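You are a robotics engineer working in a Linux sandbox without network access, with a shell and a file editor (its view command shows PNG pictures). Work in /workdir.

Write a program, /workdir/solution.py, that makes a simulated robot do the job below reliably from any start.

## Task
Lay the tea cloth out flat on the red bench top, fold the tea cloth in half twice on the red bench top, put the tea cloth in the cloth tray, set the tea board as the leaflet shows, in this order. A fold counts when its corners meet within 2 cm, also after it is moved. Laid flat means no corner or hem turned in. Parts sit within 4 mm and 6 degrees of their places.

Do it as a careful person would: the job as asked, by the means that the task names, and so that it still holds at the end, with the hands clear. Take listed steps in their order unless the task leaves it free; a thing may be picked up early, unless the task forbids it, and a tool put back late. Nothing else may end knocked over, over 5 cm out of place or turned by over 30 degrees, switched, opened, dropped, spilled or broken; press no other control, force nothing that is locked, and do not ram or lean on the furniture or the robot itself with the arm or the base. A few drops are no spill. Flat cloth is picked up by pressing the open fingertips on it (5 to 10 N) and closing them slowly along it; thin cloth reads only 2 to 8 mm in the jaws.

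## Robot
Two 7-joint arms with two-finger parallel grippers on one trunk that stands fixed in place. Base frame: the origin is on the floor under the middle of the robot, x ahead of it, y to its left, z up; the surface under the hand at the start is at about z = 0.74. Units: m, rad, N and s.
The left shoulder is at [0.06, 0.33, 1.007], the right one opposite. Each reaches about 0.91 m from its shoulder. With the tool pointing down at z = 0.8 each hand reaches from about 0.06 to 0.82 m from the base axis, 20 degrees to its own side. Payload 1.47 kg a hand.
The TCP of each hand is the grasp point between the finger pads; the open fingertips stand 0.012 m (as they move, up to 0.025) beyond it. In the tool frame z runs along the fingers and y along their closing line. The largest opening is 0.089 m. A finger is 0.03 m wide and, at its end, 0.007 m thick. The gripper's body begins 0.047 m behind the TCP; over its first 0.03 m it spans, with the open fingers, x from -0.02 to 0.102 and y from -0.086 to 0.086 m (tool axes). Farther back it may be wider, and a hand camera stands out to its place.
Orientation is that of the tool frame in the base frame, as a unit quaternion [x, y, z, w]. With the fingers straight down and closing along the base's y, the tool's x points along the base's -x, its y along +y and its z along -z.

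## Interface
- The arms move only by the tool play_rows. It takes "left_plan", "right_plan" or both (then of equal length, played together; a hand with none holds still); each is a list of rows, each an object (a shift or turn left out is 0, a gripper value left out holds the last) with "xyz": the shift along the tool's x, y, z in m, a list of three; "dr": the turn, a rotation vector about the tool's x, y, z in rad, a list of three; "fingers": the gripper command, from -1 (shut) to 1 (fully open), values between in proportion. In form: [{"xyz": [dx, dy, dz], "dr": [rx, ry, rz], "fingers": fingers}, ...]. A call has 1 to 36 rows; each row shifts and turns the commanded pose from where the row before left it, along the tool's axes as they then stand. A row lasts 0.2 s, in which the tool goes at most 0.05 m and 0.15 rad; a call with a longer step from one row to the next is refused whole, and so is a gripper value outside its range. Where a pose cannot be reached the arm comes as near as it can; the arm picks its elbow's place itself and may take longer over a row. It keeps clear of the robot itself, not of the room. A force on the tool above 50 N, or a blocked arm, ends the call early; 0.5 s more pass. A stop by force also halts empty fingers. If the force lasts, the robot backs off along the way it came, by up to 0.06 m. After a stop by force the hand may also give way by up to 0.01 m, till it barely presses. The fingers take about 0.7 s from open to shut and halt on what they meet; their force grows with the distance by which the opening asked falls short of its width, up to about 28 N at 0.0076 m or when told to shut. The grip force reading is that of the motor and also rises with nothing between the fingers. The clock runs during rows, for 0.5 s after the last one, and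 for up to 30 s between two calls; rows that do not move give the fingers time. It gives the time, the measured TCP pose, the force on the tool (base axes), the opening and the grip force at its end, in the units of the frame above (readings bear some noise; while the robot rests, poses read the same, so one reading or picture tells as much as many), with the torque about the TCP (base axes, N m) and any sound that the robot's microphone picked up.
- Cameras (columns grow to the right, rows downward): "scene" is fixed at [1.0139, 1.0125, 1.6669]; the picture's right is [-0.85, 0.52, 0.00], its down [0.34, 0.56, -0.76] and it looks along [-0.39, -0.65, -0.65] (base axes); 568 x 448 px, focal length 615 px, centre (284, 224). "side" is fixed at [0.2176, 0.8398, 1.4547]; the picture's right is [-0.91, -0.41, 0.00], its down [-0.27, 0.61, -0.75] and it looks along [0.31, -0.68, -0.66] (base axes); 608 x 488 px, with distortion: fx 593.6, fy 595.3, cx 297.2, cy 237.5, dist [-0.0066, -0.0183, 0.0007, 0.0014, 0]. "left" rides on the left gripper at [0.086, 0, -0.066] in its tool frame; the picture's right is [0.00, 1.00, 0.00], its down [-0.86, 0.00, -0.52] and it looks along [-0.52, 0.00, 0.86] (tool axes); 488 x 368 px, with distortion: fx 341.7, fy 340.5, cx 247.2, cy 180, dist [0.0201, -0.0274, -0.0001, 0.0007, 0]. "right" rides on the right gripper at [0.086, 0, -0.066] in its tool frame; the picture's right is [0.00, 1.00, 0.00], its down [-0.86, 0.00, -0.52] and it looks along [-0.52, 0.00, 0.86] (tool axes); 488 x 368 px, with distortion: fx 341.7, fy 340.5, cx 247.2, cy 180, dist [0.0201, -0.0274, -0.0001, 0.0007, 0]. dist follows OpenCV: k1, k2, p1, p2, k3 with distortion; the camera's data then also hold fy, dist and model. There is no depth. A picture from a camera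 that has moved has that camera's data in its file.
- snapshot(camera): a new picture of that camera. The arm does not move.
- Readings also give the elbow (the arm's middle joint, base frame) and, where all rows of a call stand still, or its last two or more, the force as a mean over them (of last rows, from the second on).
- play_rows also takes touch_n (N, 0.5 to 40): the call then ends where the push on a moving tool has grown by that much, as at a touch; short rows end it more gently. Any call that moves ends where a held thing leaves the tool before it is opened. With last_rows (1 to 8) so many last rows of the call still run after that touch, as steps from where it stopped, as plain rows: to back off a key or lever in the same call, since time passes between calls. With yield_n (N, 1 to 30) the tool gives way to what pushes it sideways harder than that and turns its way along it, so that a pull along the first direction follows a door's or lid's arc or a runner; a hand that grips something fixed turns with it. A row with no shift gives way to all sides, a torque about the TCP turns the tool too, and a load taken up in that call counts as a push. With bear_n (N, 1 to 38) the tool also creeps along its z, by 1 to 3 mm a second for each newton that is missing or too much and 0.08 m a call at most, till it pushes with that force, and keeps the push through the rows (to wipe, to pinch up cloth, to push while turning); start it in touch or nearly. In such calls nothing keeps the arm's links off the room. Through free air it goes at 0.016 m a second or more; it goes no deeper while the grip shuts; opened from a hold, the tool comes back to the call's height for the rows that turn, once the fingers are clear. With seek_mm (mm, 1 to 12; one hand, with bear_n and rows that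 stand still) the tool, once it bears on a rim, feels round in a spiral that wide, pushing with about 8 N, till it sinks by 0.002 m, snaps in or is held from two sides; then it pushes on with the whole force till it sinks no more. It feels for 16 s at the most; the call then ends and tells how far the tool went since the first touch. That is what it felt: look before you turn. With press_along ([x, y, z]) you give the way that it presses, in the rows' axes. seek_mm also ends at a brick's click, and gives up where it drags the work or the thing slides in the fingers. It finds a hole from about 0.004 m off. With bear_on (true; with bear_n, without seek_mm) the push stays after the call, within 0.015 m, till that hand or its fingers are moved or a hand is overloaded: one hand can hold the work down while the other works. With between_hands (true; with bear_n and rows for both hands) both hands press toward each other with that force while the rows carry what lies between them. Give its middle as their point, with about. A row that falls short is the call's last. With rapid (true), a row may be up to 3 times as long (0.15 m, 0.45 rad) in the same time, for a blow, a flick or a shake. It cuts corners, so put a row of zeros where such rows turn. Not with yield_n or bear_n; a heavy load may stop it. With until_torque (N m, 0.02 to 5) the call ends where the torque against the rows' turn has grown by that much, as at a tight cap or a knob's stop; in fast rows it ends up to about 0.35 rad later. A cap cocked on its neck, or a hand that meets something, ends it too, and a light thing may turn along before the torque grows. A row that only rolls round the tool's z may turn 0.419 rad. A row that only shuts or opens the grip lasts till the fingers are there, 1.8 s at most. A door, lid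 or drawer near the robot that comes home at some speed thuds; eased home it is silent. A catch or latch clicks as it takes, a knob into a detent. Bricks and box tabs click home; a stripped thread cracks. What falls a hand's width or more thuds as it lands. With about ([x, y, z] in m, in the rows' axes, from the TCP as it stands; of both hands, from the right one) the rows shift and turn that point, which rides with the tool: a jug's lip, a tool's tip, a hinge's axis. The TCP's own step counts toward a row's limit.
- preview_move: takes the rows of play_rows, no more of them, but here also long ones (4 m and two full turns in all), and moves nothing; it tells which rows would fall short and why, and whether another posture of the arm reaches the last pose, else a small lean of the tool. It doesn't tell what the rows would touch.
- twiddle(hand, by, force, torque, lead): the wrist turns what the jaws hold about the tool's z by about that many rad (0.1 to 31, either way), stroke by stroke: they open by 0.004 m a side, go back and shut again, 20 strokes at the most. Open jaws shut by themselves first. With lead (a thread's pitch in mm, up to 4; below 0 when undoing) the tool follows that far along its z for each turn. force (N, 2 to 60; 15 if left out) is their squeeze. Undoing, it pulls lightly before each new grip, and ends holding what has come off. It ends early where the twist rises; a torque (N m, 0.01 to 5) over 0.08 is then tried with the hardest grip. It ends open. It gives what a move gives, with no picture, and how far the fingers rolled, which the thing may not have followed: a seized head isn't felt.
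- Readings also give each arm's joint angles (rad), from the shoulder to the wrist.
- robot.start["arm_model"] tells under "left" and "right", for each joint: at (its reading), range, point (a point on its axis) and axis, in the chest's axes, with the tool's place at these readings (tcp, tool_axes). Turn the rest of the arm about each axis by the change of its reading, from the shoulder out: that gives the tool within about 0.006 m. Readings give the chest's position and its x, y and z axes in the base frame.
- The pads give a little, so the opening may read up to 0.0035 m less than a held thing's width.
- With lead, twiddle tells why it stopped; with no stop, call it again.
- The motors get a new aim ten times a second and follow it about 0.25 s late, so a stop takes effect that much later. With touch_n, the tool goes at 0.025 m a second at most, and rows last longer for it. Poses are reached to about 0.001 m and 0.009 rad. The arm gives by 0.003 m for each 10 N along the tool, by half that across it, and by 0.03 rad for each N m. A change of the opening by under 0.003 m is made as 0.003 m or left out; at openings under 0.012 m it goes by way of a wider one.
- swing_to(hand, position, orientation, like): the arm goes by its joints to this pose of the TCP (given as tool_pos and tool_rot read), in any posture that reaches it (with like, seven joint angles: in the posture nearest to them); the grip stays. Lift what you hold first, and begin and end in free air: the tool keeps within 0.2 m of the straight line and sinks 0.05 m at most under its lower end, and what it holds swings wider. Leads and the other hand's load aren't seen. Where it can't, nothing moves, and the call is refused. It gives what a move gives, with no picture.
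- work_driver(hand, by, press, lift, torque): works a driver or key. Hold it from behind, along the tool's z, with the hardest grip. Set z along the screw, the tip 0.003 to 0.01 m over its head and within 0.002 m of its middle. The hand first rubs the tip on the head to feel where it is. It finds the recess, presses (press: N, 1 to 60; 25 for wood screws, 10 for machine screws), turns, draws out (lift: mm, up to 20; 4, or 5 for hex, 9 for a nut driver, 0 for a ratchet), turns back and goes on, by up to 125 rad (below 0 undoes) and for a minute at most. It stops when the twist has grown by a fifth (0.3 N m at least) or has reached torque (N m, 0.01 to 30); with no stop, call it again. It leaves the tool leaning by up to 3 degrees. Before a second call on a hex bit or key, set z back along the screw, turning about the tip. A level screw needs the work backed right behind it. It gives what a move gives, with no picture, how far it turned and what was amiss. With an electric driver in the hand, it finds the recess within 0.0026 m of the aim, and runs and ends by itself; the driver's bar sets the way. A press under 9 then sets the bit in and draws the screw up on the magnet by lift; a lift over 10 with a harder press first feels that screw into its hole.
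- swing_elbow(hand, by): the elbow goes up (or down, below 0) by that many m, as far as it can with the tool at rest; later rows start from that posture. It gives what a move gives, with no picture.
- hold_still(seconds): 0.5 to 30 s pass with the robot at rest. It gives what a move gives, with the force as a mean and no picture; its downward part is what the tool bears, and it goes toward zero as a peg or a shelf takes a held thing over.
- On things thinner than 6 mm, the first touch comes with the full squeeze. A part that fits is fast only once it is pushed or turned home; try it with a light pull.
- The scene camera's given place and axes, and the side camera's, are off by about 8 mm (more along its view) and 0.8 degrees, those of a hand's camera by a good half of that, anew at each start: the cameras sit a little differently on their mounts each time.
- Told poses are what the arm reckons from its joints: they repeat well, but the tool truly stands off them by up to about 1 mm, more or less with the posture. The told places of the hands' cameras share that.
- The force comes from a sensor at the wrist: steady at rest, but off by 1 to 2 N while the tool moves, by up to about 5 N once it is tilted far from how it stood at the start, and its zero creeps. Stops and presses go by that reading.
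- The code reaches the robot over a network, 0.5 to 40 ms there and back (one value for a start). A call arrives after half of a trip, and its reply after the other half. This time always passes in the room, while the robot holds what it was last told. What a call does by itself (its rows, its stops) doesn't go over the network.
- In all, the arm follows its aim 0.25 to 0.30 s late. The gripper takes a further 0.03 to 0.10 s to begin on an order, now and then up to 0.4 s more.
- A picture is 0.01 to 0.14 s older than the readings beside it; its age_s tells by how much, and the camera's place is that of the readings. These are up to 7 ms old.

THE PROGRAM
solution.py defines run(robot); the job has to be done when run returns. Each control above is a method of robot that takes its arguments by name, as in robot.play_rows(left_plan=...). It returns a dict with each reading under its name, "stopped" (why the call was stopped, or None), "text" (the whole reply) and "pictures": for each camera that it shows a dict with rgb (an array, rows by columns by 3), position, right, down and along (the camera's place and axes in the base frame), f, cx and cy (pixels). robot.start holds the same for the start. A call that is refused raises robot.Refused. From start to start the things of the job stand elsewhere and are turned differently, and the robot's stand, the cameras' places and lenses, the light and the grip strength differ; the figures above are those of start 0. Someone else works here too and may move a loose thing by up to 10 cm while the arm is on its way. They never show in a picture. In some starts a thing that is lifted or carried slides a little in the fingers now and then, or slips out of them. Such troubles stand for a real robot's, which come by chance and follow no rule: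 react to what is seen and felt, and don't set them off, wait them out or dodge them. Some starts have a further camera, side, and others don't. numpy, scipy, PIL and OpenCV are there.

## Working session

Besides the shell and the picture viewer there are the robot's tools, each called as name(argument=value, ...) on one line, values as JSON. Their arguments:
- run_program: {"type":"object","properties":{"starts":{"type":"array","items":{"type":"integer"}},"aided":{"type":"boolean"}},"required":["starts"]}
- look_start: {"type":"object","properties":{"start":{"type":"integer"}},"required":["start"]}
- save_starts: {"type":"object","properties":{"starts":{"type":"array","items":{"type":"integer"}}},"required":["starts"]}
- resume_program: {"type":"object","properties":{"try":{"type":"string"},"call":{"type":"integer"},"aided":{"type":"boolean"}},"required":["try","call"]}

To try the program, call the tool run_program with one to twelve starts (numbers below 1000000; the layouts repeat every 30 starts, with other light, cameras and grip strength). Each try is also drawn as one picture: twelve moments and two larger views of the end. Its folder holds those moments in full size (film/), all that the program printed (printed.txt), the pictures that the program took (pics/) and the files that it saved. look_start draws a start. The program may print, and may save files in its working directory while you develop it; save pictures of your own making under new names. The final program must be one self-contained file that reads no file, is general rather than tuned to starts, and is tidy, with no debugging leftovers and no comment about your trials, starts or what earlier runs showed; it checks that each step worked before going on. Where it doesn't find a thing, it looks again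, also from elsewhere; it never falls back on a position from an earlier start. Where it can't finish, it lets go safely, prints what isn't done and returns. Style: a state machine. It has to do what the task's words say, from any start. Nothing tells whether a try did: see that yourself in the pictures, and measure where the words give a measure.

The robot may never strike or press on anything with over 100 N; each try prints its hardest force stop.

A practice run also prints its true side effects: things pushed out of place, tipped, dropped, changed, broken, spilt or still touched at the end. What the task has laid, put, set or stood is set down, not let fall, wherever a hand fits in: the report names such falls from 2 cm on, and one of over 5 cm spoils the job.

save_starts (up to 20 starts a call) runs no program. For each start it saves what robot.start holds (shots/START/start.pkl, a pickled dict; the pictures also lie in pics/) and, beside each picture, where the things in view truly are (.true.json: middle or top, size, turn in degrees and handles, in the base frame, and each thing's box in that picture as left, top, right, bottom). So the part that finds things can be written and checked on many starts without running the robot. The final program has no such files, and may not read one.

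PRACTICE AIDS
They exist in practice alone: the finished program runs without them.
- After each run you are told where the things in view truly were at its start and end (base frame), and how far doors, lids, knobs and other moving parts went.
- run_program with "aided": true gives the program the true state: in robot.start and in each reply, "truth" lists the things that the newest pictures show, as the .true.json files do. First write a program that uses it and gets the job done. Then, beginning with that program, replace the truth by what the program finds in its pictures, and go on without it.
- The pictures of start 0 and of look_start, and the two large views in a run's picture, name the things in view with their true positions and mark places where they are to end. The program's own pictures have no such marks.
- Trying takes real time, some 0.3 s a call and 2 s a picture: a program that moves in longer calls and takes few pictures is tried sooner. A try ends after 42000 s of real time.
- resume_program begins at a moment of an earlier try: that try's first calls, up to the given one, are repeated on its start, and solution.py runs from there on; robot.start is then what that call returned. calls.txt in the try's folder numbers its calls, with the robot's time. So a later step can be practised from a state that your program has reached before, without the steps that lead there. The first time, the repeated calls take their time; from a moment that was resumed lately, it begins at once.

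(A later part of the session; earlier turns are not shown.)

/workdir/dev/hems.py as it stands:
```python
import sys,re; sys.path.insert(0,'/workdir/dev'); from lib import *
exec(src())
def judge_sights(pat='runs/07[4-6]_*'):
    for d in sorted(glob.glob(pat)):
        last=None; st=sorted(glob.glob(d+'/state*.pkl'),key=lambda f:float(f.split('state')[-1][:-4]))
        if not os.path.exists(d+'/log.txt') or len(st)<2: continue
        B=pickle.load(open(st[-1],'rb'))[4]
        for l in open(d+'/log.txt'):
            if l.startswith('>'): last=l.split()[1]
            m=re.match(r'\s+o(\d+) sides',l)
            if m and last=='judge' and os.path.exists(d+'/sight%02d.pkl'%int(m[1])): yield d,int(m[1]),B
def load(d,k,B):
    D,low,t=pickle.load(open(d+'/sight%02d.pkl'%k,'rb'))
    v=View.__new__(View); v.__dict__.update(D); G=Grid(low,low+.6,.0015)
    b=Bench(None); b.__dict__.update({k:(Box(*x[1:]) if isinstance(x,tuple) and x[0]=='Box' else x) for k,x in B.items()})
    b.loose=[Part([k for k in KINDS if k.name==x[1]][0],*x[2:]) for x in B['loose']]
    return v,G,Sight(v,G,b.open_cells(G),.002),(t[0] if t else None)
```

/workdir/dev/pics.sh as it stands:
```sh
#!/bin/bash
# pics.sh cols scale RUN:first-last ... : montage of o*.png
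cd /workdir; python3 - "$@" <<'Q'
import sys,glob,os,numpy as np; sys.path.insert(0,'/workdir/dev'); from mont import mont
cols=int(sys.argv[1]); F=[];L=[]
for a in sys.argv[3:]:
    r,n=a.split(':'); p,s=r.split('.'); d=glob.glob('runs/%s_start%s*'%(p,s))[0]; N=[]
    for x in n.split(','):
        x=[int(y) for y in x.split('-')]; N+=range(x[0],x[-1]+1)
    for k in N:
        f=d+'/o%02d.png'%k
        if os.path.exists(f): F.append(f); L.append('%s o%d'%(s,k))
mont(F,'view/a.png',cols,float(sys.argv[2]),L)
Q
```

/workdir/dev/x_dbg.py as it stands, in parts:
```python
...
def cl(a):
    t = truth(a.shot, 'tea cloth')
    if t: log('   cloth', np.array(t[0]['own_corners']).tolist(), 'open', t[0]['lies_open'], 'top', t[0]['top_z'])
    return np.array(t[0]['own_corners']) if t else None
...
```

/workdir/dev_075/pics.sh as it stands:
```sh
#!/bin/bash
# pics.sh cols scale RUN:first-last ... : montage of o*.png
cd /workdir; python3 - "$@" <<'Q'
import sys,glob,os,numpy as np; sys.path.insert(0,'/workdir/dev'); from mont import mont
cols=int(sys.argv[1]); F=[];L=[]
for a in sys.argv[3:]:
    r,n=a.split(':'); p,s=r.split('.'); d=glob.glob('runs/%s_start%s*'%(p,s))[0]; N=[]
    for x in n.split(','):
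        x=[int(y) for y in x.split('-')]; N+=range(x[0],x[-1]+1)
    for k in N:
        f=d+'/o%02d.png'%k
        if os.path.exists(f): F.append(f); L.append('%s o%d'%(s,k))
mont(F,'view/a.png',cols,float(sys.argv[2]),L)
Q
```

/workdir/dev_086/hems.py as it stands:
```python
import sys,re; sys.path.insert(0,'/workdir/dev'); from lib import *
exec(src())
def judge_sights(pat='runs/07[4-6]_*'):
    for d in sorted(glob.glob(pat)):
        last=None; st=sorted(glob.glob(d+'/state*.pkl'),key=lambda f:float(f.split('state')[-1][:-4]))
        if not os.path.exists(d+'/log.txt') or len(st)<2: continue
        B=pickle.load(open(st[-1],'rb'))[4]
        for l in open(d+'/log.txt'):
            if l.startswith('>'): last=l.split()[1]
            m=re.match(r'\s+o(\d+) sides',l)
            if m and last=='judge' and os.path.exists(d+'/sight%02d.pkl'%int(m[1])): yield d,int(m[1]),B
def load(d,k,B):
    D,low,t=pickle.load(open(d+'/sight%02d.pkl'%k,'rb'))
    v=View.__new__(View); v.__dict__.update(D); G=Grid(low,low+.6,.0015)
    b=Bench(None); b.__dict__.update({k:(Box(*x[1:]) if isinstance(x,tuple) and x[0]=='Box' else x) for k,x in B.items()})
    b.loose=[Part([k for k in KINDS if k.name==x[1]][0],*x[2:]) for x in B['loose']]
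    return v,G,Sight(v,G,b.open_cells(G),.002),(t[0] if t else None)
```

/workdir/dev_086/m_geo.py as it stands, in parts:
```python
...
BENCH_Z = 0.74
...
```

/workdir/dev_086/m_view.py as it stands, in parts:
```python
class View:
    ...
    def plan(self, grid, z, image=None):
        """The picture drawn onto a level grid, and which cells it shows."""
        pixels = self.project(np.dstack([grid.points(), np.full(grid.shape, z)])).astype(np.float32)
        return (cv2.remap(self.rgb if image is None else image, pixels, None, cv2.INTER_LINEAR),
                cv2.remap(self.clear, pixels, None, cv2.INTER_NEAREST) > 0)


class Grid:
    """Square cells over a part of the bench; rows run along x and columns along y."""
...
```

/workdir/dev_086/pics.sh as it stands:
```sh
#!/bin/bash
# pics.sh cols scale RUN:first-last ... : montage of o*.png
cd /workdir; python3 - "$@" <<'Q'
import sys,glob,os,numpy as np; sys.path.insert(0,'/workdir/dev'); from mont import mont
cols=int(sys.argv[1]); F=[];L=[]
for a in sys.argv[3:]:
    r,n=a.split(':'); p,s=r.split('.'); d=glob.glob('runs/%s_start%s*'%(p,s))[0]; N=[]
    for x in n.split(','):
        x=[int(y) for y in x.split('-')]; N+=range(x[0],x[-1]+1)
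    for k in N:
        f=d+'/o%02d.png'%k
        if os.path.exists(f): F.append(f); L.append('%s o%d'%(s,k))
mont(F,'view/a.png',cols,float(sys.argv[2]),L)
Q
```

View /workdir/view/a.png

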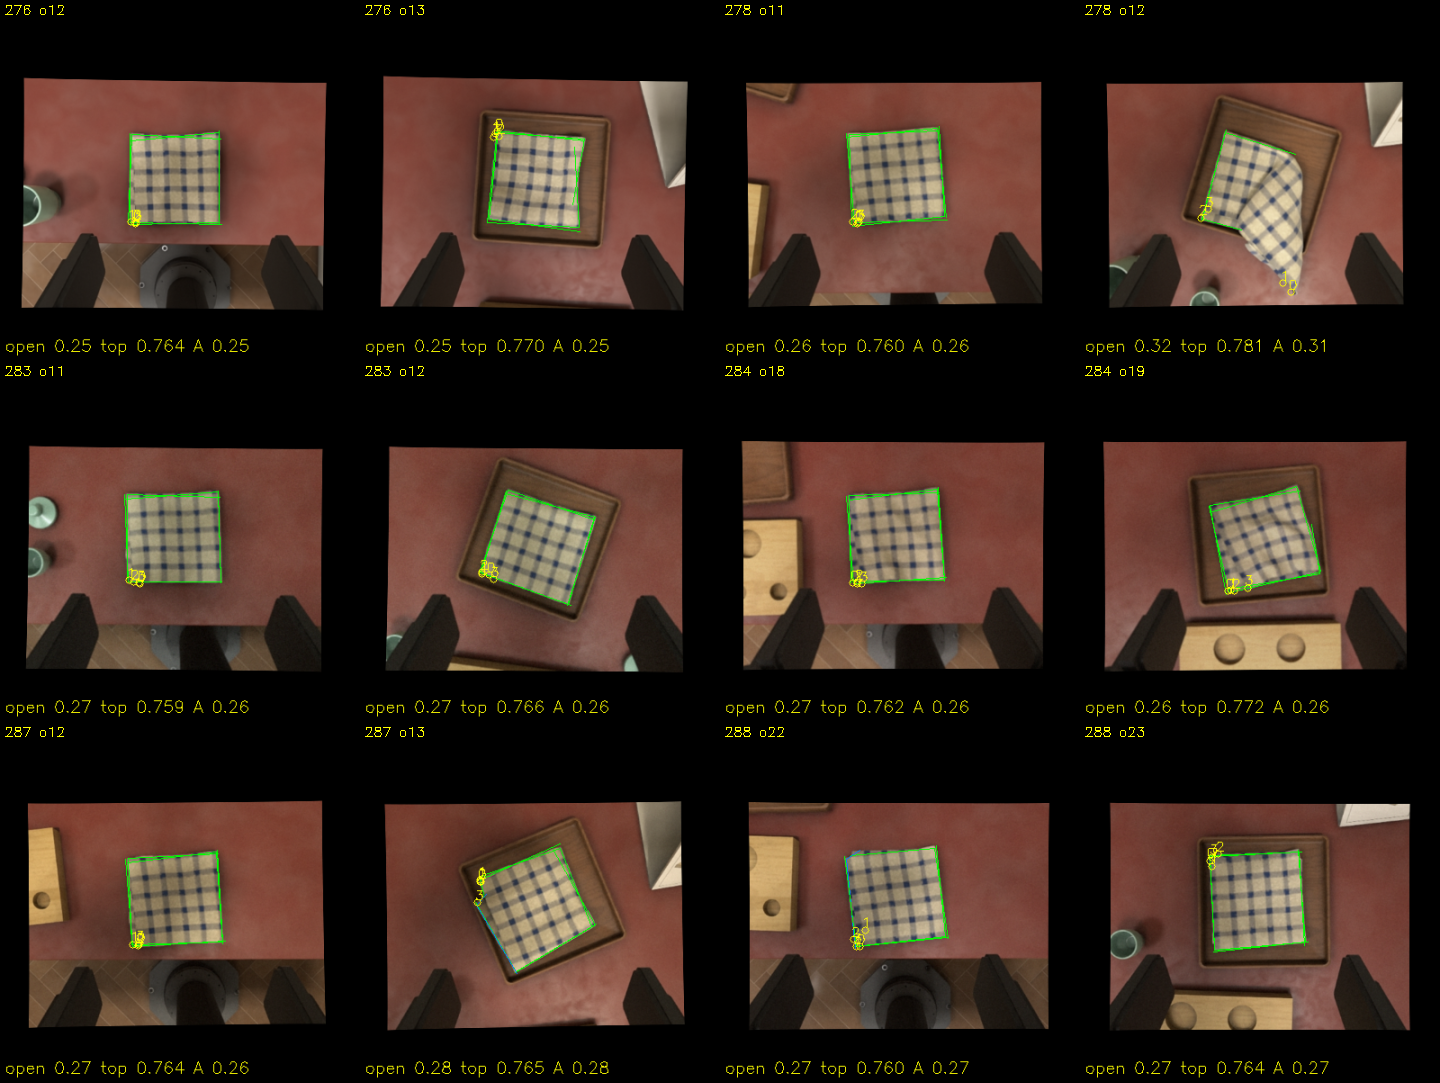

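```bash
cd /workdir; sed -n '/^> set_board call 442/,$p' runs/087_start276/log.txt | cut -c1-200; cat runs/087_start276/printed.txt | tail; grep -B6 -A3 "TROUBLE" runs/087_start278/log.txt | head -30 | cut -c1-220
```

```text
> set_board call 442 t 807.5 wall 1857
   carry 28 top .022 w .0577 lean 0 gap .010 [.589 .484 .828 3.424] [.531 .609 .808 3.677]
   hover [-.215 -.082]
   SEAT pot dz -.0012 [.085 .118]
> set_board call 462 t 841.8 wall 1897
relay strainer right [ .482 -.397] [ .44 -.16]
   carry 20 top .000 w .058 lean 0 gap .010 [ .48  -.401  .808  2.977] [ .44  -.16   .798  3.562]
   CARRY FAILED .0217 [ .44  -.16   .805 -2.721  .004  .001] 863.5
TROUBLE a move was stopped: stopped in row 21 (right hand): the held thing left the tool; the commanded pose is now the measured one [.42 .58 1.08] [ .44  -.16   .856] call 476
> survey call 479 t 870.6 wall 1929
straighten right [ .307 -.075 -.663] [ .488 -.505  1.082]
survey 7 1
> set_board call 512 t 908.9 wall 1972
   carry 54 top .074 w .0567 lean 0 gap .002 [.543 .593 .882 3.641] [.531 .609 .836 3.677]
   hover [-.147  .052]
   SEAT strainer dz -.0000 [.653 .552]
> set_board call 532 t 951.7 wall 2043
  lid [.485 .323] seen lean .00 twists .0 .0 (array([-1.8 -1. ]) 0 [.74 .77]) t 959.5
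   carry 23 top .083 w .018 lean 0 gap .002 [.562 .591 .876 3.622] [.531 .609 .854 3.677]
   hover [.092 .166]
   SEAT lid dz -.0009 [ .292 -.334]
> set_board call 551 t 982.5 wall 2082
relay caddy right [ .738 -.319] [ .5 -.1]
   carry 25 top .000 w .0437 lean 0 gap .010 [ .74  -.32   .809  3.158] [ .5   -.1    .799  3.623]
   hover [-.5  .1]
> set_board call 571 t 1015.8 wall 2118
   carry 45 top .022 w .044 lean 0 gap .010 [.507 .416 .831 3.332] [.525 .513 .811 3.517]
   hover [-.168 -.221]
   SEAT caddy dz .0086 [-.068  .279]
   SEEK dz .0028 [ 5.032 -2.621]
> set_board call 593 t 1075.0 wall 2203
NOT IN PLACE caddy 1
  caddy [.535 .508] seen lean .00 twists .0 .0 (array([ 8.  -.5]) 15 [.75 .826]) t 1098.9
   carry 4 top .022 w .0456 lean 0 gap .010 [.535 .508 .831 3.498] [.522 .508 .811 3.509]
   hover [-.502  .125]
   SEAT caddy dz .0126 [.298 1.125]
   SEEK dz .0128 [-4.202  .325]
   carry 5 top .022 w .0437 lean 0 gap .010 [.514 .507 .838 3.534] [ .535  .508  .821 -2.786]
   hover [-.9  2.3]
TROUBLE the caddy does not go into its place [.533 .511 .868] [ .49  -.505  1.08 ] call 630
straighten left [-1.176 -.162  .52 ] [.42  .58  1.081]
> survey call 634 t 1149.0 wall 2310
straighten right [ .344 -.068 -.689] [ .491 -.499  1.081]
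survey 4 3
straighten right [.742 .028 .59 ] [.3   .14  1.139]
survey 4 3
> set_board call 700 t 1230.8 wall 2405
clear: the grip on the strainer is not right
set_board: a move was stopped: stopped in row 21 (right hand): the held thing left the tool; the commanded pose is now the measured one
the caddy is not in its place
set_board: the caddy does not go into its place
   hover [-.4 -.3]
> clear call 76 t 103.2 wall 136
relay lid right [ .45  -.306] [ .44 -.4 ]
  lid [ .45  -.305] seen lean .00 twists .0 .0 (array([ 1.5 -1.6]) 0 [.74 .77]) t 106.8
   carry 10 top .000 w .018 lean 0 gap .010 [ .449 -.305  .794  3.2  ] [ .44  -.4    .784  2.959]
   CARRY FAILED .0 [ .442 -.383  .794  3.006  .     .004] 116.3
TROUBLE a move was stopped: stopped in row 9 (right hand): the held thing left the tool; the commanded pose is now the measured one [.421 .58  1.079] [ .441 -.383  .844] call 86
> survey call 89 t 122.3 wall 157
ELBOW 120 [-.137 -.519  1.126] [ .637 -1.29  -.731] [ .347 -.562  1.139]
ELBOW 121 [-.137 -.519  1.126] [ .637 -1.29  -.731] [ .347 -.562  1.139]
```

```bash
cd /workdir; cat dev/m_parts.py
```

```text
# The place of a part on the board: its recess, the level of its foot, and that of the rim it passes.
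Seat = namedtuple("Seat", "kind recess base rim")
SEATS = (Seat(POT, 0, 0.012, BOARD_TOP), Seat(STRAINER, 0, 0.0375, 0.074), Seat(LID, 0, 0.07, 0.0825),
         Seat(CADDY, 1, 0.012, BOARD_TOP), *(Seat(CUP, recess, 0.012, BOARD_TOP) for recess in (2, 3, 4, 5)))
LEANS = (0, 0.15, -0.15, 0.3, -0.3, 0.45, -0.45, 0.6)


def grip_pose(kind, at, base, yaw, lean):
    """The pose that holds an upright part. The hand leans about its closing line, away from the camera's side."""
    height = base + kind.grip + tip_length(kind.width) * np.cos(lean) + 0.013 * abs(np.sin(lean)) * (kind.height - kind.grip < 0.015)
    pose = np.r_[above(at, height), yaw, -lean * heading(yaw)]
    pose[:2] -= np.clip(height - base - kind.height + 0.004, 0, None) * np.tan(lean) * -heading(yaw)
    return pose


def in_reach(hand, pose):
    return 0.18 < wrist_distance(hand, pose) < 0.636 and abs(twist(hand, pose, pose[3])) < 2.45


class Parts:
    """Moves the parts of the tea set."""

    def __init__(self, arms, bench):
        self.arms, self.bench = arms, bench

    def best_pose(self, hand, poses, width, skip):
        """The cost and the pose of the best of those poses that are in reach and have room."""
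        other = {OTHER[hand]: self.arms.rest[OTHER[hand]]}
        poses = [pose for pose in poses if in_reach(hand, pose) and arm_gap({hand: pose, **other}) > 0.03]
        if not poses:
            return np.inf, None
        gaps = self.bench.gaps(poses, width, skip)
        strain = np.array([abs(twist(hand, pose, pose[3])) for pose in poses])
        costs = np.where(gaps > 0.001, 100 * np.maximum(0.018 - gaps, 0) + 0.05 * strain + np.maximum(strain - 2, 0), np.inf)
        return costs.min(), poses[np.argmin(costs)]

    def holding(self, hand, part, at, base, lean, play):
        """The best pose to hold a part at a place, with the jaws wider than it by some play."""
        poses = [grip_pose(part.kind, at, base, easy_yaw(hand, at) + turn, lean) for turn in np.linspace(-2.4, 2.4, 25)]
        return self.best_pose(hand, poses, part.kind.width + play, [part])

    def plan(self, hand, part, at, base, play):
        """The cost, lean and both end poses of a carry."""
        best = (np.inf, 0, None, None)
        for lean in LEANS:
            if 2 * abs(lean) < best[0]:
                (first, start), (second, end) = (self.holding(hand, part, *place, lean, room)
                                                 for place, room in (((part.at, part.base), 0.02), ((at, base), play)))
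                best = min(best, (first + second + 2 * abs(lean), lean, start, end), key=lambda option: option[0])
        return best

    def route(self, hand, end, shape, margin, floor, skip=(), lean=None):
        """The lowest short way to a pose that clears all things. With a lean, it keeps a part upright."""
        start = self.arms.pose(hand)
        ends = np.array([start, end])
        ends[:, 3] = [twist(hand, pose, pose[3]) for pose in ends]
        middle, length = ends[:, :2].mean(0), norm(ends[1, :2] - ends[0, :2])
        side = across(unit(ends[1, :2] - ends[0, :2]))
        share = np.linspace(0, 1, 4 + int(length / 0.015))[:, None]
        best = (np.inf, None)
        for bow in sorted(np.arange(-0.3, 0.31, 0.03), key=abs):
            for skew in (1, 0.5, 2):
                poses = ends[0] + share * (ends[1] - ends[0])
                poses[:, :2] += bow * side * np.sin(PI * share ** skew)
                cost = norm(np.diff(poses[:, :2], axis=0)).sum()
                if cost >= best[0] or abs(bow) > length:
                    continue
                poses[:, 3] += [easy_yaw(hand, pose) for pose in poses]
                if lean is not None:
                    poses[:, 4:] = [-lean * heading(yaw) for yaw in poses[:, 3]]
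                    poses[:, 2] = floor
                centres = placed(poses, shape)
                distances, heights = self.bench.surroundings(centres, skip)
                room = shape[:, 3:] + margin * (heights < 0.125)
                over = (shape[:, 3:] + max(margin, 0.01)) * np.sqrt(np.maximum(1 - (distances.clip(0) / room) ** 2, 0))
                lifts = np.where(distances < room, BENCH_Z + heights + over - centres[..., 2:], 0)
                lifts = ndimage.maximum_filter1d(lifts.max((1, 2)).clip(0), 3)
                poses[:, 2] += lifts
                cost += 15 * lifts.max() + 15 * lifts.mean() + 5 * np.maximum(0.33 - reach(hand, poses), 0).mean()
                cost += 2 * np.mean(self.bench.inset(poses) < 0.03) * (lean is not None)
                if cost < best[0] and all(in_reach(hand, pose) for pose in poses[1:-1:2]):
                    best = (cost, poses)
        if best[1] is None:
            raise Trouble("the %s hand has no free way" % hand)
        return best[1]

    def retire(self, hand):
        arms = self.arms
        if norm(arms.pose(hand)[:3] - arms.rest[hand][:3]) > 0.03:
            arms.move({hand: [*self.route(hand, arms.rest[hand], hand_shape(OPEN), 0.02, 0)[2:-1:2], arms.rest[hand]]})
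        arms.park([hand])

    def travel(self, hand, pose, width):
        """Takes an empty hand to a pose, with the other one out of the way."""
        self.retire(OTHER[hand])
        self.arms.move({hand: [*self.route(hand, pose, hand_shape(OPEN), 0.02, 0)[2:-1:2], pose]}, width=width)

    def inspect(self, hand, at, base, yaw):
        """Looks at a place from near by. Returns the parts that show."""
        options = [(abs(turn) + 10 * (distance - 0.2), view_pose(above(at, base + 0.04), distance, yaw + turn, 0.35, hand))
                   for distance in (0.2, 0.26, 0.34) for turn in np.arange(-2.4, 2.5, 0.6)]
        for _, pose in sorted(options, key=lambda option: option[0]):
            if in_reach(hand, pose) and self.bench.gaps([pose], OPEN)[0] > 0.03:
                self.travel(hand, pose, OPEN)
                return find_parts(self.arms.view(hand), base)
        raise Trouble("the %s hand cannot look at a part" % hand)

    def locate(self, hand, part, yaw):
        """Finds the place of a part anew from near by, if need be from several sides."""
        for turn in (0, 1.2, -1.2, 0):
            seen = [other.at for other in self.inspect(hand, part.at, part.base, yaw + turn)
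                    if other.kind is part.kind and norm(other.at - part.at) < 0.03]
            if seen:
                moved, part.at = norm(seen[0] - part.at), seen[0]
                if moved < 0.015:
                    return
        raise Trouble("the %s is not where it was" % part.kind.name)

    def take(self, hand, part, at, base, play):
        """Takes a part for a carry. Returns the lean and the pose at the carry's end."""
        arms, kind = self.arms, part.kind
        start = self.plan(hand, part, at, base, play)[2]
        self.locate(hand, part, easy_yaw(hand, part.at) if start is None else start[3])
        _, lean, start, end = self.plan(hand, part, at, base, play)
        if start is None:
            raise Trouble("the %s cannot be taken" % kind.name)
        dbg(part_error, arms, part, "seen lean %.2f twists %.1f %.1f" % (lean, twist(hand, start, start[3]), twist(hand, end, end[3])))
        over = start + [0, 0, kind.height - kind.grip + 0.015, 0, 0, 0]
        self.travel(hand, over + [0, 0, 0.04, 0, 0, 0], kind.width + 0.02)
        if arms.move({hand: [over, start]}, step=0.005, touch_n=6):
            arms.shift([hand], [0, 0, 0.07], rapid=False)
            raise Trouble("the hand met something over the " + kind.name)
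        arms.grip([hand], 0)
        if abs(arms.width(hand) - kind.width + 0.001) > 0.005:
            dbg(log, "width", arms.width(hand))
            self.let_go(hand, kind.width + 0.02)
            raise Trouble("the grip on the %s is not right" % kind.name)
        return lean, end

    def let_go(self, hand, width):
        self.arms.grip([hand], width)
        self.arms.shift([hand], [0, 0, 0.05], step=0.025, rapid=False)

    def carry(self, hand, part, lean, end, rim, skip=()):
        """Carries a part low over the bench till it hangs over the rim of its place."""
        arms, kind = self.arms, part.kind
        start = arms.pose(hand)
        shape = hand_shape(kind.width)
        bottom = above(part.at, part.base + 0.004) - start[:3] + np.c_[(kind.radius - 0.004) * FAN[::4], np.zeros(8)]
        shape = np.vstack([shape, np.c_[bottom @ rotation(start), np.full(8, 0.004)]])
        floor = start[2] - part.base + 0.01
        margin = np.clip(self.bench.gaps([start, end], kind.width, [part, *skip]).min() - 0.004, 0.002, 0.01)
        poses = self.route(hand, end, shape, margin, floor, [part, *skip], lean)
        hover = np.r_[end[:2], floor + rim - 0.002, end[3:]]
        poses[-1, 2] = max(poses[-1, 2], hover[2])
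        dbg(log, "   carry", len(poses), "top %.3f" % (poses[:, 2].max() - floor), "w", arms.width(hand), "lean", lean, "gap %.3f" % margin, poses[np.argmax(poses[:, 2])][:4], end[:4])
        arms.move({hand: [*poses, hover]}, step=0.02)

    def lower(self, hand, pose):
        """Lowers a part till it bears on something. Returns how far above the pose that is."""
        arms = self.arms
        for _ in range(2):
            arms.move({hand: np.r_[pose[:2], arms.pose(hand)[2] - 0.001, pose[3:]]}, step=0.005, touch_n=4)
        dbg(log, "   hover", (arms.pose(hand) - pose)[:2] * 1000)
        arms.move({hand: pose - [0, 0, 0.025, 0, 0, 0]}, step=0.003, touch_n=4)
        return arms.pose(hand)[2] - pose[2]

    @contextmanager
    def holding_on(self, hand, kind):
        """Lets go of a part after a carry; if that went wrong, it is first lowered where it hangs."""
        try:
            yield
        except Trouble:
            dbg(log, "   CARRY FAILED", self.arms.width(hand), self.arms.pose(hand), self.arms.last["time"])
            if self.arms.width(hand) > kind.width - 0.008:
                self.arms.shift([hand], [0, 0, BENCH_Z + 0.02 - self.arms.pose(hand)[2]], step=0.004, touch_n=4)
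            raise
        finally:
            self.let_go(hand, kind.width + 0.009)

    def relay(self, hand, part, at):
        """Stands a part at another place of the bench."""
        lean, end = self.take(hand, part, at, 0.0, 0.02)
        with self.holding_on(hand, part.kind):
            self.carry(hand, part, lean, end, 0.0)
            self.lower(hand, end)
        part.at, part.base = at, 0.0

    def seat(self, part, seat):
        """Sets a part into its place on the board, or else stands it back where it was."""
        arms, bench = self.arms, self.bench
        at = bench.place_of(seat)
        lean, end = self.take("left", part, at, seat.base, 0.008)
        start = arms.pose("left")
        with self.holding_on("left", part.kind):
            self.carry("left", part, lean, end, seat.rim)
            short = self.lower("left", end)
            dbg(log, "   SEAT", part.kind.name, "dz %.4f" % short, (arms.pose("left")[:2] - end[:2]) * 1000)
            if short > 0.003:
                arms.play({"left": [{}] * 3}, bear_n=8, seek_mm=4, press_along=(rotation(end).T @ [0, 0, -1]).tolist())
                short = arms.pose("left")[2] - end[2]
                dbg(log, "   SEEK dz %.4f" % short, (arms.pose("left")[:2] - end[:2]) * 1000)
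            if short > 0.003:
                arms.shift(["left"], [0, 0, seat.rim + 0.008 - seat.base], step=0.01)
                self.carry("left", Part(part.kind, at, seat.rim + 0.008), lean, start, 0.0, [part])
                self.lower("left", start)
        if abs(short + 0.002) > 0.005:
            raise Trouble("the %s does not go into its place" % part.kind.name)
        part.at, part.base = at, seat.base
        bench.loose.remove(part)
        bench.seated[seat] = part

    def review_board(self):
        """Looks where the board is, whether the parts on it are in their places, and whether others stand on it."""
        bench = self.bench
        self.travel("left", bench.board_pose(0.36), OPEN)
        view = self.arms.view("left")
        bench.take_board(fit_board([view], bench.board, self.arms.mounts["left"], False)[0])
        dbg(save_board, self, view)
        for recess in {seat.recess for seat in bench.seated}:
            seat = max((seat for seat in bench.seated if seat.recess == recess), key=lambda seat: seat.base)
            at = bench.place_of(seat)
            looks = chain([find_parts(view, seat.base)], (self.inspect("left", at, seat.base, easy_yaw("left", at) + turn) for turn in (0, 1.5, -1.5)))
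            if not any(part.kind is seat.kind and norm(part.at - at) < 0.005 for parts in looks for part in parts):
                print("the %s is not in its place" % seat.kind.name)
                dbg(log, "NOT IN PLACE", seat.kind.name, seat.recess)
                del bench.seated[seat]
        return view

    def strays(self, view, seat):
        """The parts for a seat that stand on the board without having been set there."""
        bench = self.bench
        parts = [part for part in find_parts(view, seat.base) if norm(part.at - bench.place_of(seat)) < 0.008]
        parts += [part for part in find_parts(view, BOARD_TOP) if bench.board.distance(part.at) < 0
                  and all(norm(part.at - other.at) > 0.025 for other in parts + list(bench.seated.values()))]
        return [part for part in parts if part.kind is seat.kind]

    def move_aside(self, part, cost):
        """Stands a part at the free place with the least cost, by the hand that does it best, if one can."""
        bench = self.bench
        places = MAP.points()[::4, ::4].reshape(-1, 2)
        places = places[bench.inset(places) > 0.05]
        distances, heights = bench.surroundings(places, [part])
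        room = (distances - np.where(heights > 0.066, 0.05, 0)).min(-1)
        costs = np.where(room > 0.05, cost(places) + 5 * np.maximum(0.07 - room, 0), np.inf)
        best = (np.inf, None, None)
        for hand in HANDS:
            if any(np.isfinite(self.holding(hand, part, part.at, part.base, lean, 0.02)[0]) for lean in LEANS):
                own = np.where(abs(reach(hand, places) - 0.485) < 0.215, costs, np.inf)
                for index in np.argsort(own)[:120:8]:
                    if own[index] < best[0]:
                        effort = self.plan(hand, part, places[index], 0.0, 0.02)[0] + 20 * max(0.3 - reach(hand, part.at), 0)
                        best = min(best, (own[index] + effort, hand, places[index]), key=lambda option: option[0])
                        if np.isfinite(effort):
                            break
        if best[1] is None:
            return False
        dbg(log, "relay", part.kind.name, best[1], part.at, best[2])
        self.relay(best[1], part, best[2])
        return True

    def bring_near(self, part, seat):
        """Hands a part on along the bench if the left hand cannot take it to the board. Returns whether it did."""
        if 0.28 < reach("left", part.at) < 0.7 and np.isfinite(self.plan("left", part, self.bench.place_of(seat), seat.base, 0.008)[0]):
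            return False
        if not self.move_aside(part, lambda places: norm(places - part.at) + 10 * np.maximum(abs(reach("left", places) - 0.48) - 0.14, 0)
                               + 10 * np.maximum(self.arms.rest["right"][1] + 0.33 - places[:, 1], 0) + (norm(places - part.at) < 0.05)):
            raise Trouble("the %s is out of reach" % part.kind.name)
        return True
```

```bash
cd /workdir; dev/pics.sh 6 0.62 087.279:1-9,14-17,24 087.286:1-6,9-12 087.284:2-6,10; grep -h "pairs\|^  o" runs/087_start279/log.txt | cut -c1-150 | head -30
```

```text
  o1 sides [148 200 121 111] area .201 cuts [ 20  -2 -10  -4] dent 34 true (0.2 array([123 102  82 173]) array([182 133]))
pairs [['0/51' '2/66'] ['0/51' '2/2'] ['3/0' '0/51']]
  o2 sides [320 135 214 163] area .322 cuts [ 5  2  1 20] dent 51 true (0.33 array([244 108 192 191]) array([298 163]))
  o3 sides [323 161 194 206] area .408 cuts [-22   3  -5  24] dent 50 true (0.41 array([236 111 205 213]) array([291 133]))
  o4 sides [224 323 177 178] area .441 cuts [ 21 -16   2   1] dent 52 true (0.44 array([236  98 243 223]) array([270 141]))
  o5 sides [777 612 104 176] area .364 cuts [ -6  -4 -25   1] dent 53 true (0.37 array([201 139 232 207]) array([308  65]))
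pairs [['2/4' '1/44'] ['0/9' '2/4'] ['2/98' '1/44']]
  o6 sides [338 406  82 109] area .417 cuts [-8 10  5 -4] dent 50 true (0.42 array([209 135 288 231]) array([326  91]))
  o7 sides [213 372 105 209] area .408 cuts [36  7  8  0] dent 24 true (0.41 array([203 139 269 236]) array([327  68]))
  o8 sides [151 337 177 287] area .449 cuts [ 20  20   3 -10] dent 62 true (0.45 array([259 144 274 226]) array([331 122]))
pairs [['1/37' '2/2']]
  o9 sides [253 401 130 157] area .449 cuts [41 20 44 -5] dent 41 true (0.46 array([233 148 291 236]) array([351  94]))
  o10 sides [302  82 308  99] area .245 cuts [20 20 20 21] dent 26 true (0.26 array([ 85 138 221 273]) array([358  53]))
  o11 sides [302 116 257 121] area .337 cuts [-15  20  34  -2] dent 30 true (0.38 array([159 144 202 196]) array([346  42]))
  o12 sides [299  54 294 124] area .249 cuts [20 20  9 -8] dent 51 true (0.26 array([ 53 102 218 268]) array([320  51]))
  o13 sides [236 124 211 289] area .385 cuts [ 1 12 11 38] dent 17 true (0.4 array([157 239 226 269]) array([336  89]))
  o14 sides [180 365 226 125] area .414 cuts [20 29  9  5] dent 37 true (0.42 array([157 239 236 280]) array([345  89]))
  o15 sides [165 385 255 129] area .427 cuts [20 28 10 43] dent 41 true (0.44 array([174 249 232 281]) array([347  87]))
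pairs []
  o16 sides [166 387 263 121] area .426 cuts [20 30 11  3] dent 44 true (0.44 array([174 249 232 281]) array([347  87]))
pairs [['2/32' '1/12'] ['1/12' '0/8'] ['2/1' '1/12']]
  o17 sides [222 369 188 130] area .411 cuts [21 20  7 11] dent 33 true (0.42 array([180 237 269 273]) array([338  58]))
  o18 sides [105 274 127 325] area .320 cuts [12 -2  1 20] dent 41 true (0.35 array([237 272  96 128]) array([363  35]))
  o19 sides [112 300 131 316] area .302 cuts [  8 -19  21  20] dent 48 true (0.32 array([228 268  92 133]) array([360  43]))
  o20 sides [116 317 140 193] area .291 cuts [ 8 24  5 20] dent 32 true (0.34 array([140 189 130 176]) array([314  50]))
  o21 sides [ 85 221  75 281] area .185 cuts [-16  -4  -3  20] dent 18 true (0.19 array([160 252 102 118]) array([278 114]))
  o22 sides [127 262 120 321] area .304 cuts [ 1 -5 20 20] dent 47 true (0.33 array([241 282  87 124]) array([364  45]))
  o23 sides [194 367 114 235] area .351 cuts [21 -3 43 20] dent 58 true (0.37 array([252 274 174 229]) array([402  55]))
  o24 sides [308 176 178 200] area .389 cuts [ -4 -16  19  20] dent 58 true (0.4 array([239 187 161 187]) array([327  79]))
pairs [['2/90' '3/3'] ['2/1' '3/3'] ['2/30' '3/3']]
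```

View /workdir/view/a.png

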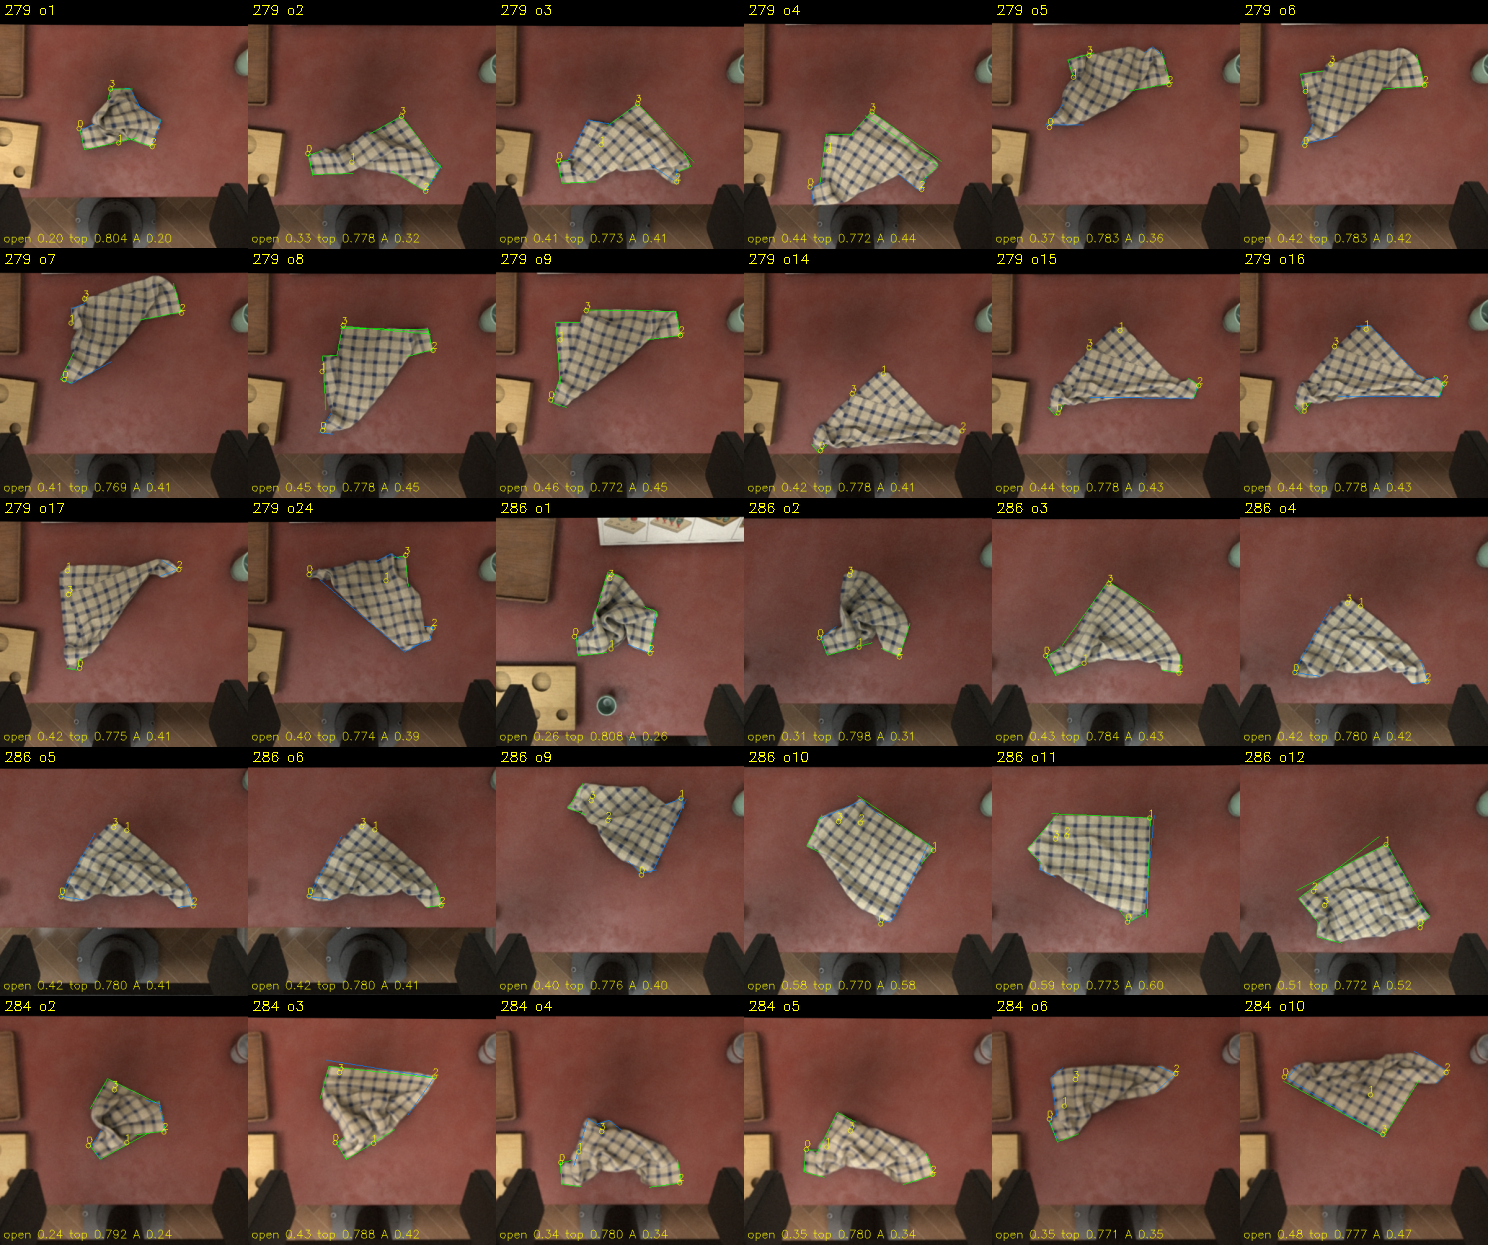

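```bash
cd /workdir; for a in "270 o5" "288 o5" "286 o18"; do set -- $a; echo == $1; grep -A9 "^  $2 " runs/087_start$1/log.txt | cut -c1-170; done; dev/pics.sh 6 0.62 087.270:5-6 087.288:5-6 087.286:18-19 087.274:4-15
```

```text
== 270
  o5 sides [283 277 291 260] area .892 cuts [9 1 5 2] dent 13 true (0.88 array([278 279 289 225]) array([403 351]))
hem cost 4.32
> smooth call 259 t 441.3 wall 730
   pulled | l [.645 .034 .743] w0.0136 | r [ .387 -.199  .741] w0.0136 
   pulled | l [.428 .071 .74 ] w0.0136 | r [ .665 -.179  .74 ] w0.0136 
   swept | l [.389 .111 .742] w0.0136 
> judge call 278 t 488.6 wall 812
  o6 sides [ 37 273  90 303] area .144 cuts [20 13 15 36] dent 32 true (0.34 array([186 183 138 119]) array([227  28]))
> slide_heap call 282 t 498.1 wall 819
slide [-.132 -.192] .2329030167698745
== 288
  o5 sides [285 303 285 259] area .907 cuts [ 2 -2  2 20] dent 15 true (0.9 array([279 282 293 210]) array([412 335]))
hem cost 2.56
> smooth call 221 t 393.4 wall 694
   pulled | l [.433 .001 .742] w0.014 | r [ .729 -.19   .742] w0.014 
straighten right [ .312  .869 -.204] [ .728 -.19   .896]
   pulled | l [ .651 -.017  .742] w0.014 | r [ .476 -.277  .742] w0.0144 
   swept | l [.694 .049 .743] w0.0148 
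> judge call 242 t 443.1 wall 822
  o6 sides [173 216  73 211] area .180 cuts [ 3  9 22  4] dent 50 true (0.35 array([175 157 237 264]) array([289 128]))
> slide_heap call 246 t 453.3 wall 831
== 286
  o18 sides [249 301 298 277] area .890 cuts [ 5  6  3 -1] dent 20 true (0.87 array([275 288 240 184]) array([369 320]))
hem cost 2.81
> smooth call 482 t 961.5 wall 2440
   pulled | l [.491 .125 .742] w0.0139 | r [ .703 -.093  .741] w0.0144 
   swept | l [.429 .19  .744] w0.0137 
straighten right [ .422  .883 -.148] [ .705 -.097  .896]
   pulled | l [.62  .115 .74 ] w0.0137 | r [ .413 -.114  .74 ] w0.0137 
   swept | l [.679 .18  .742] w0.0137 
> judge call 504 t 1016.3 wall 2535
  o19 sides [201 294 238 241] area .538 cuts [-1 12  2 16] dent 51 true (0.54 array([267 267 118 163]) array([351 191]))
```

View /workdir/view/a.png

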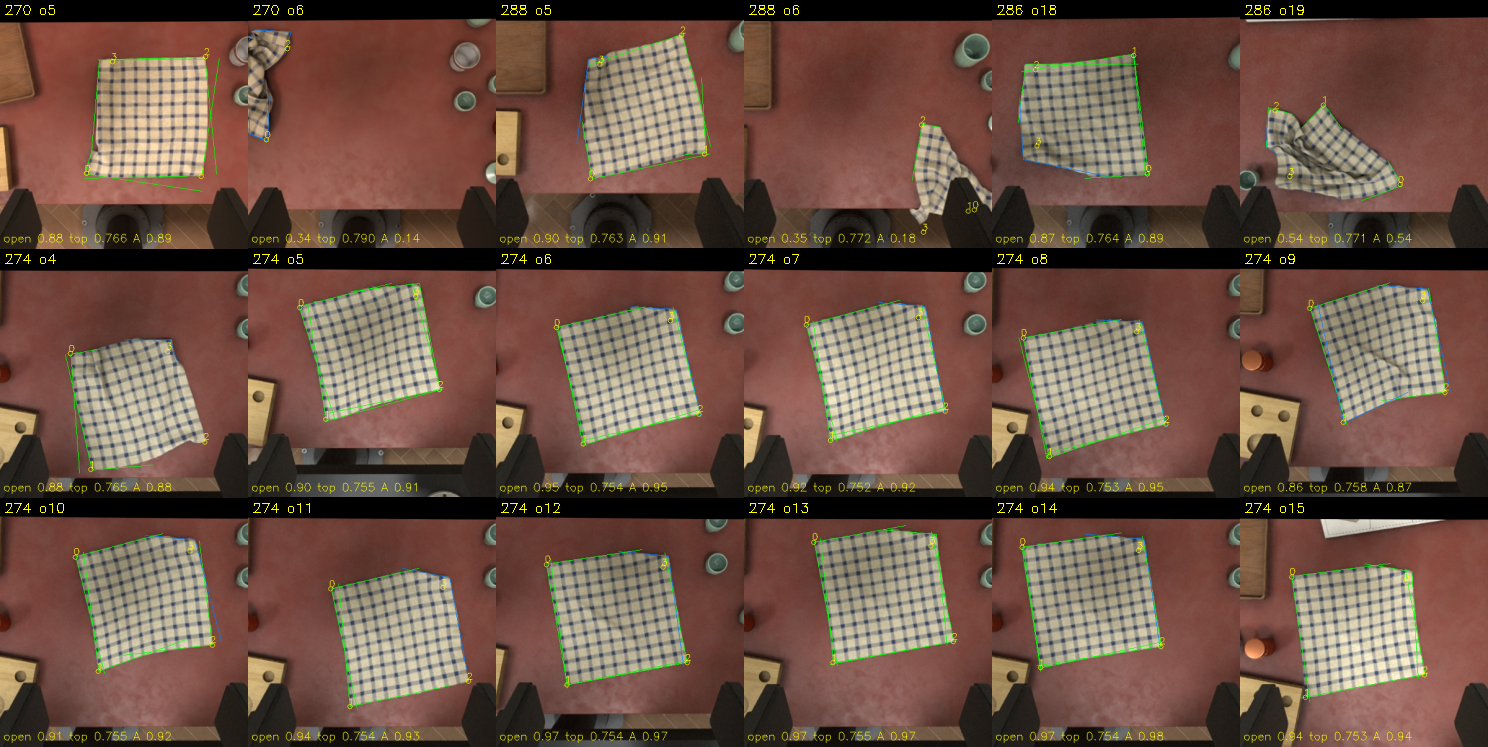

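```bash
cd /workdir; cat > /tmp/z.py <<'Q'
import sys; sys.path.insert(0,'/workdir/dev')
from hems import *
F=[];ims=[]
for d,k,B in judge_sights('runs/087_start274'):
    if k not in (3,4,6,8,12,14,17,19): continue
    v,G,s,t=load(d,k,B); C=np.array(t['own_corners']); c=C[3,:2]
    g=Grid(c-.07,c+.07,.0004); im=v.plan(g,BENCH_Z+.002)[0][::-1,::-1,::-1].copy()
    cv2.circle(im,(175,175),3,(0,255,255),-1); cv2.putText(im,'o%d z%.0f'%(k,1000*(C[3,2]-.74)),(5,20),0,.6,(0,255,255),1); ims.append(im[:350,:350])
cv2.imwrite('/workdir/view/a.png',np.vstack([np.hstack(ims[:4]),np.hstack(ims[4:8])]))
Q
python3 /tmp/z.py; grep -A22 "def turn_over" dev_086/m_cloth.py dev_086/m_job.py | cut -c1-200 | head -60
```

```text
dev_086/m_cloth.py:    def turn_over(self, sight):
dev_086/m_cloth.py-        """Takes the far hem and lays the cloth toward the robot, so that a corner that was turned under comes on top."""
dev_086/m_cloth.py-        far = np.argmax(sight.middles[:, 0])
dev_086/m_cloth.py-        self.pinch(self.hem_grips((sight.quad[far], sight.quad[far - 1]), sight.centre, 0.015)[1], PLEAT)
dev_086/m_cloth.py-        self.lay_pair(1, 0.285, norm(self.arms.tip("left") - self.arms.tip("right")) + 0.03, tilt=0.65)
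dev_086/m_cloth.py-        self.arms.grip(HANDS, 0.025)
dev_086/m_cloth.py-        self.arms.shift(HANDS, [-0.03, 0, 0.03], step=0.02, rapid=False)
dev_086/m_cloth.py-        self.retire(HANDS)
dev_086/m_cloth.py-
dev_086/m_cloth.py-    def pull_apart(self, tips, cuts):
dev_086/m_cloth.py-        """Presses near two opposite corners and draws them apart. If one is blunt, that hand goes on,
dev_086/m_cloth.py-        just clear of the cloth, and turns out the flap that may lie on top."""
dev_086/m_cloth.py-        arms = self.arms
dev_086/m_cloth.py-        insets = 0.035 + 2 * np.maximum(cuts - 0.005, 0)
dev_086/m_cloth.py-        options = []
dev_086/m_cloth.py-        for order in ((0, 1), (1, 0)):
dev_086/m_cloth.py-            ends = dict(zip(HANDS, order))
dev_086/m_cloth.py-            outward = {hand: unit(tips[end] - tips[1 - end]) for hand, end in ends.items()}
dev_086/m_cloth.py-            places = {hand: tips[end] - insets[end] * outward[hand] for hand, end in ends.items()}
dev_086/m_cloth.py-            yaws = {hand: self.grip_yaw(hand, places[hand], outward[hand]) for hand in HANDS}
dev_086/m_cloth.py-            options.append((self.strain(places, yaws) - outward["left"][1], ends, outward, places, yaws))
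dev_086/m_cloth.py-        _, ends, outward, places, yaws = min(options, key=lambda option: option[0])
dev_086/m_cloth.py-        arms.move({hand: [tips_at(hand, places[hand], z, yaws[hand]) for z in (0.1, 0.025)] for hand in HANDS}, width=0.014)
--
dev_086/m_job.py:    def turn_over(self):
dev_086/m_job.py-        self.lately["smooth"], self.cloth_at = 0, self.bench.zone
dev_086/m_job.py-        self.spreader.turn_over(self.sight)
dev_086/m_job.py-        return "judge"
dev_086/m_job.py-
dev_086/m_job.py-    def smooth(self):
dev_086/m_job.py-        self.spreader.smooth(self.sight)
dev_086/m_job.py-        return "judge"
dev_086/m_job.py-
dev_086/m_job.py-    def fold(self):
dev_086/m_job.py-        self.lately.clear()
dev_086/m_job.py-        self.cloth_at = self.folder.fold_second(self.folder.fold_first(self.sight))
dev_086/m_job.py-        sight = self.folder.look("left", self.cloth_at, 0.35, 0.008)
dev_086/m_job.py-        dbg(corner_shots, self, sight, "bench")
dev_086/m_job.py-        if not sight.is_stack():
dev_086/m_job.py-            raise Trouble("the folds are not clean")
dev_086/m_job.py-        self.done = 2
dev_086/m_job.py-        return "stow"
dev_086/m_job.py-
dev_086/m_job.py-    def stow(self):
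dev_086/m_job.py-        self.bench.find_tray()
dev_086/m_job.py-        self.folder.stow(self.folder.look("left", self.cloth_at, 0.35, 0.008))
dev_086/m_job.py-        return "judge_tray"
```

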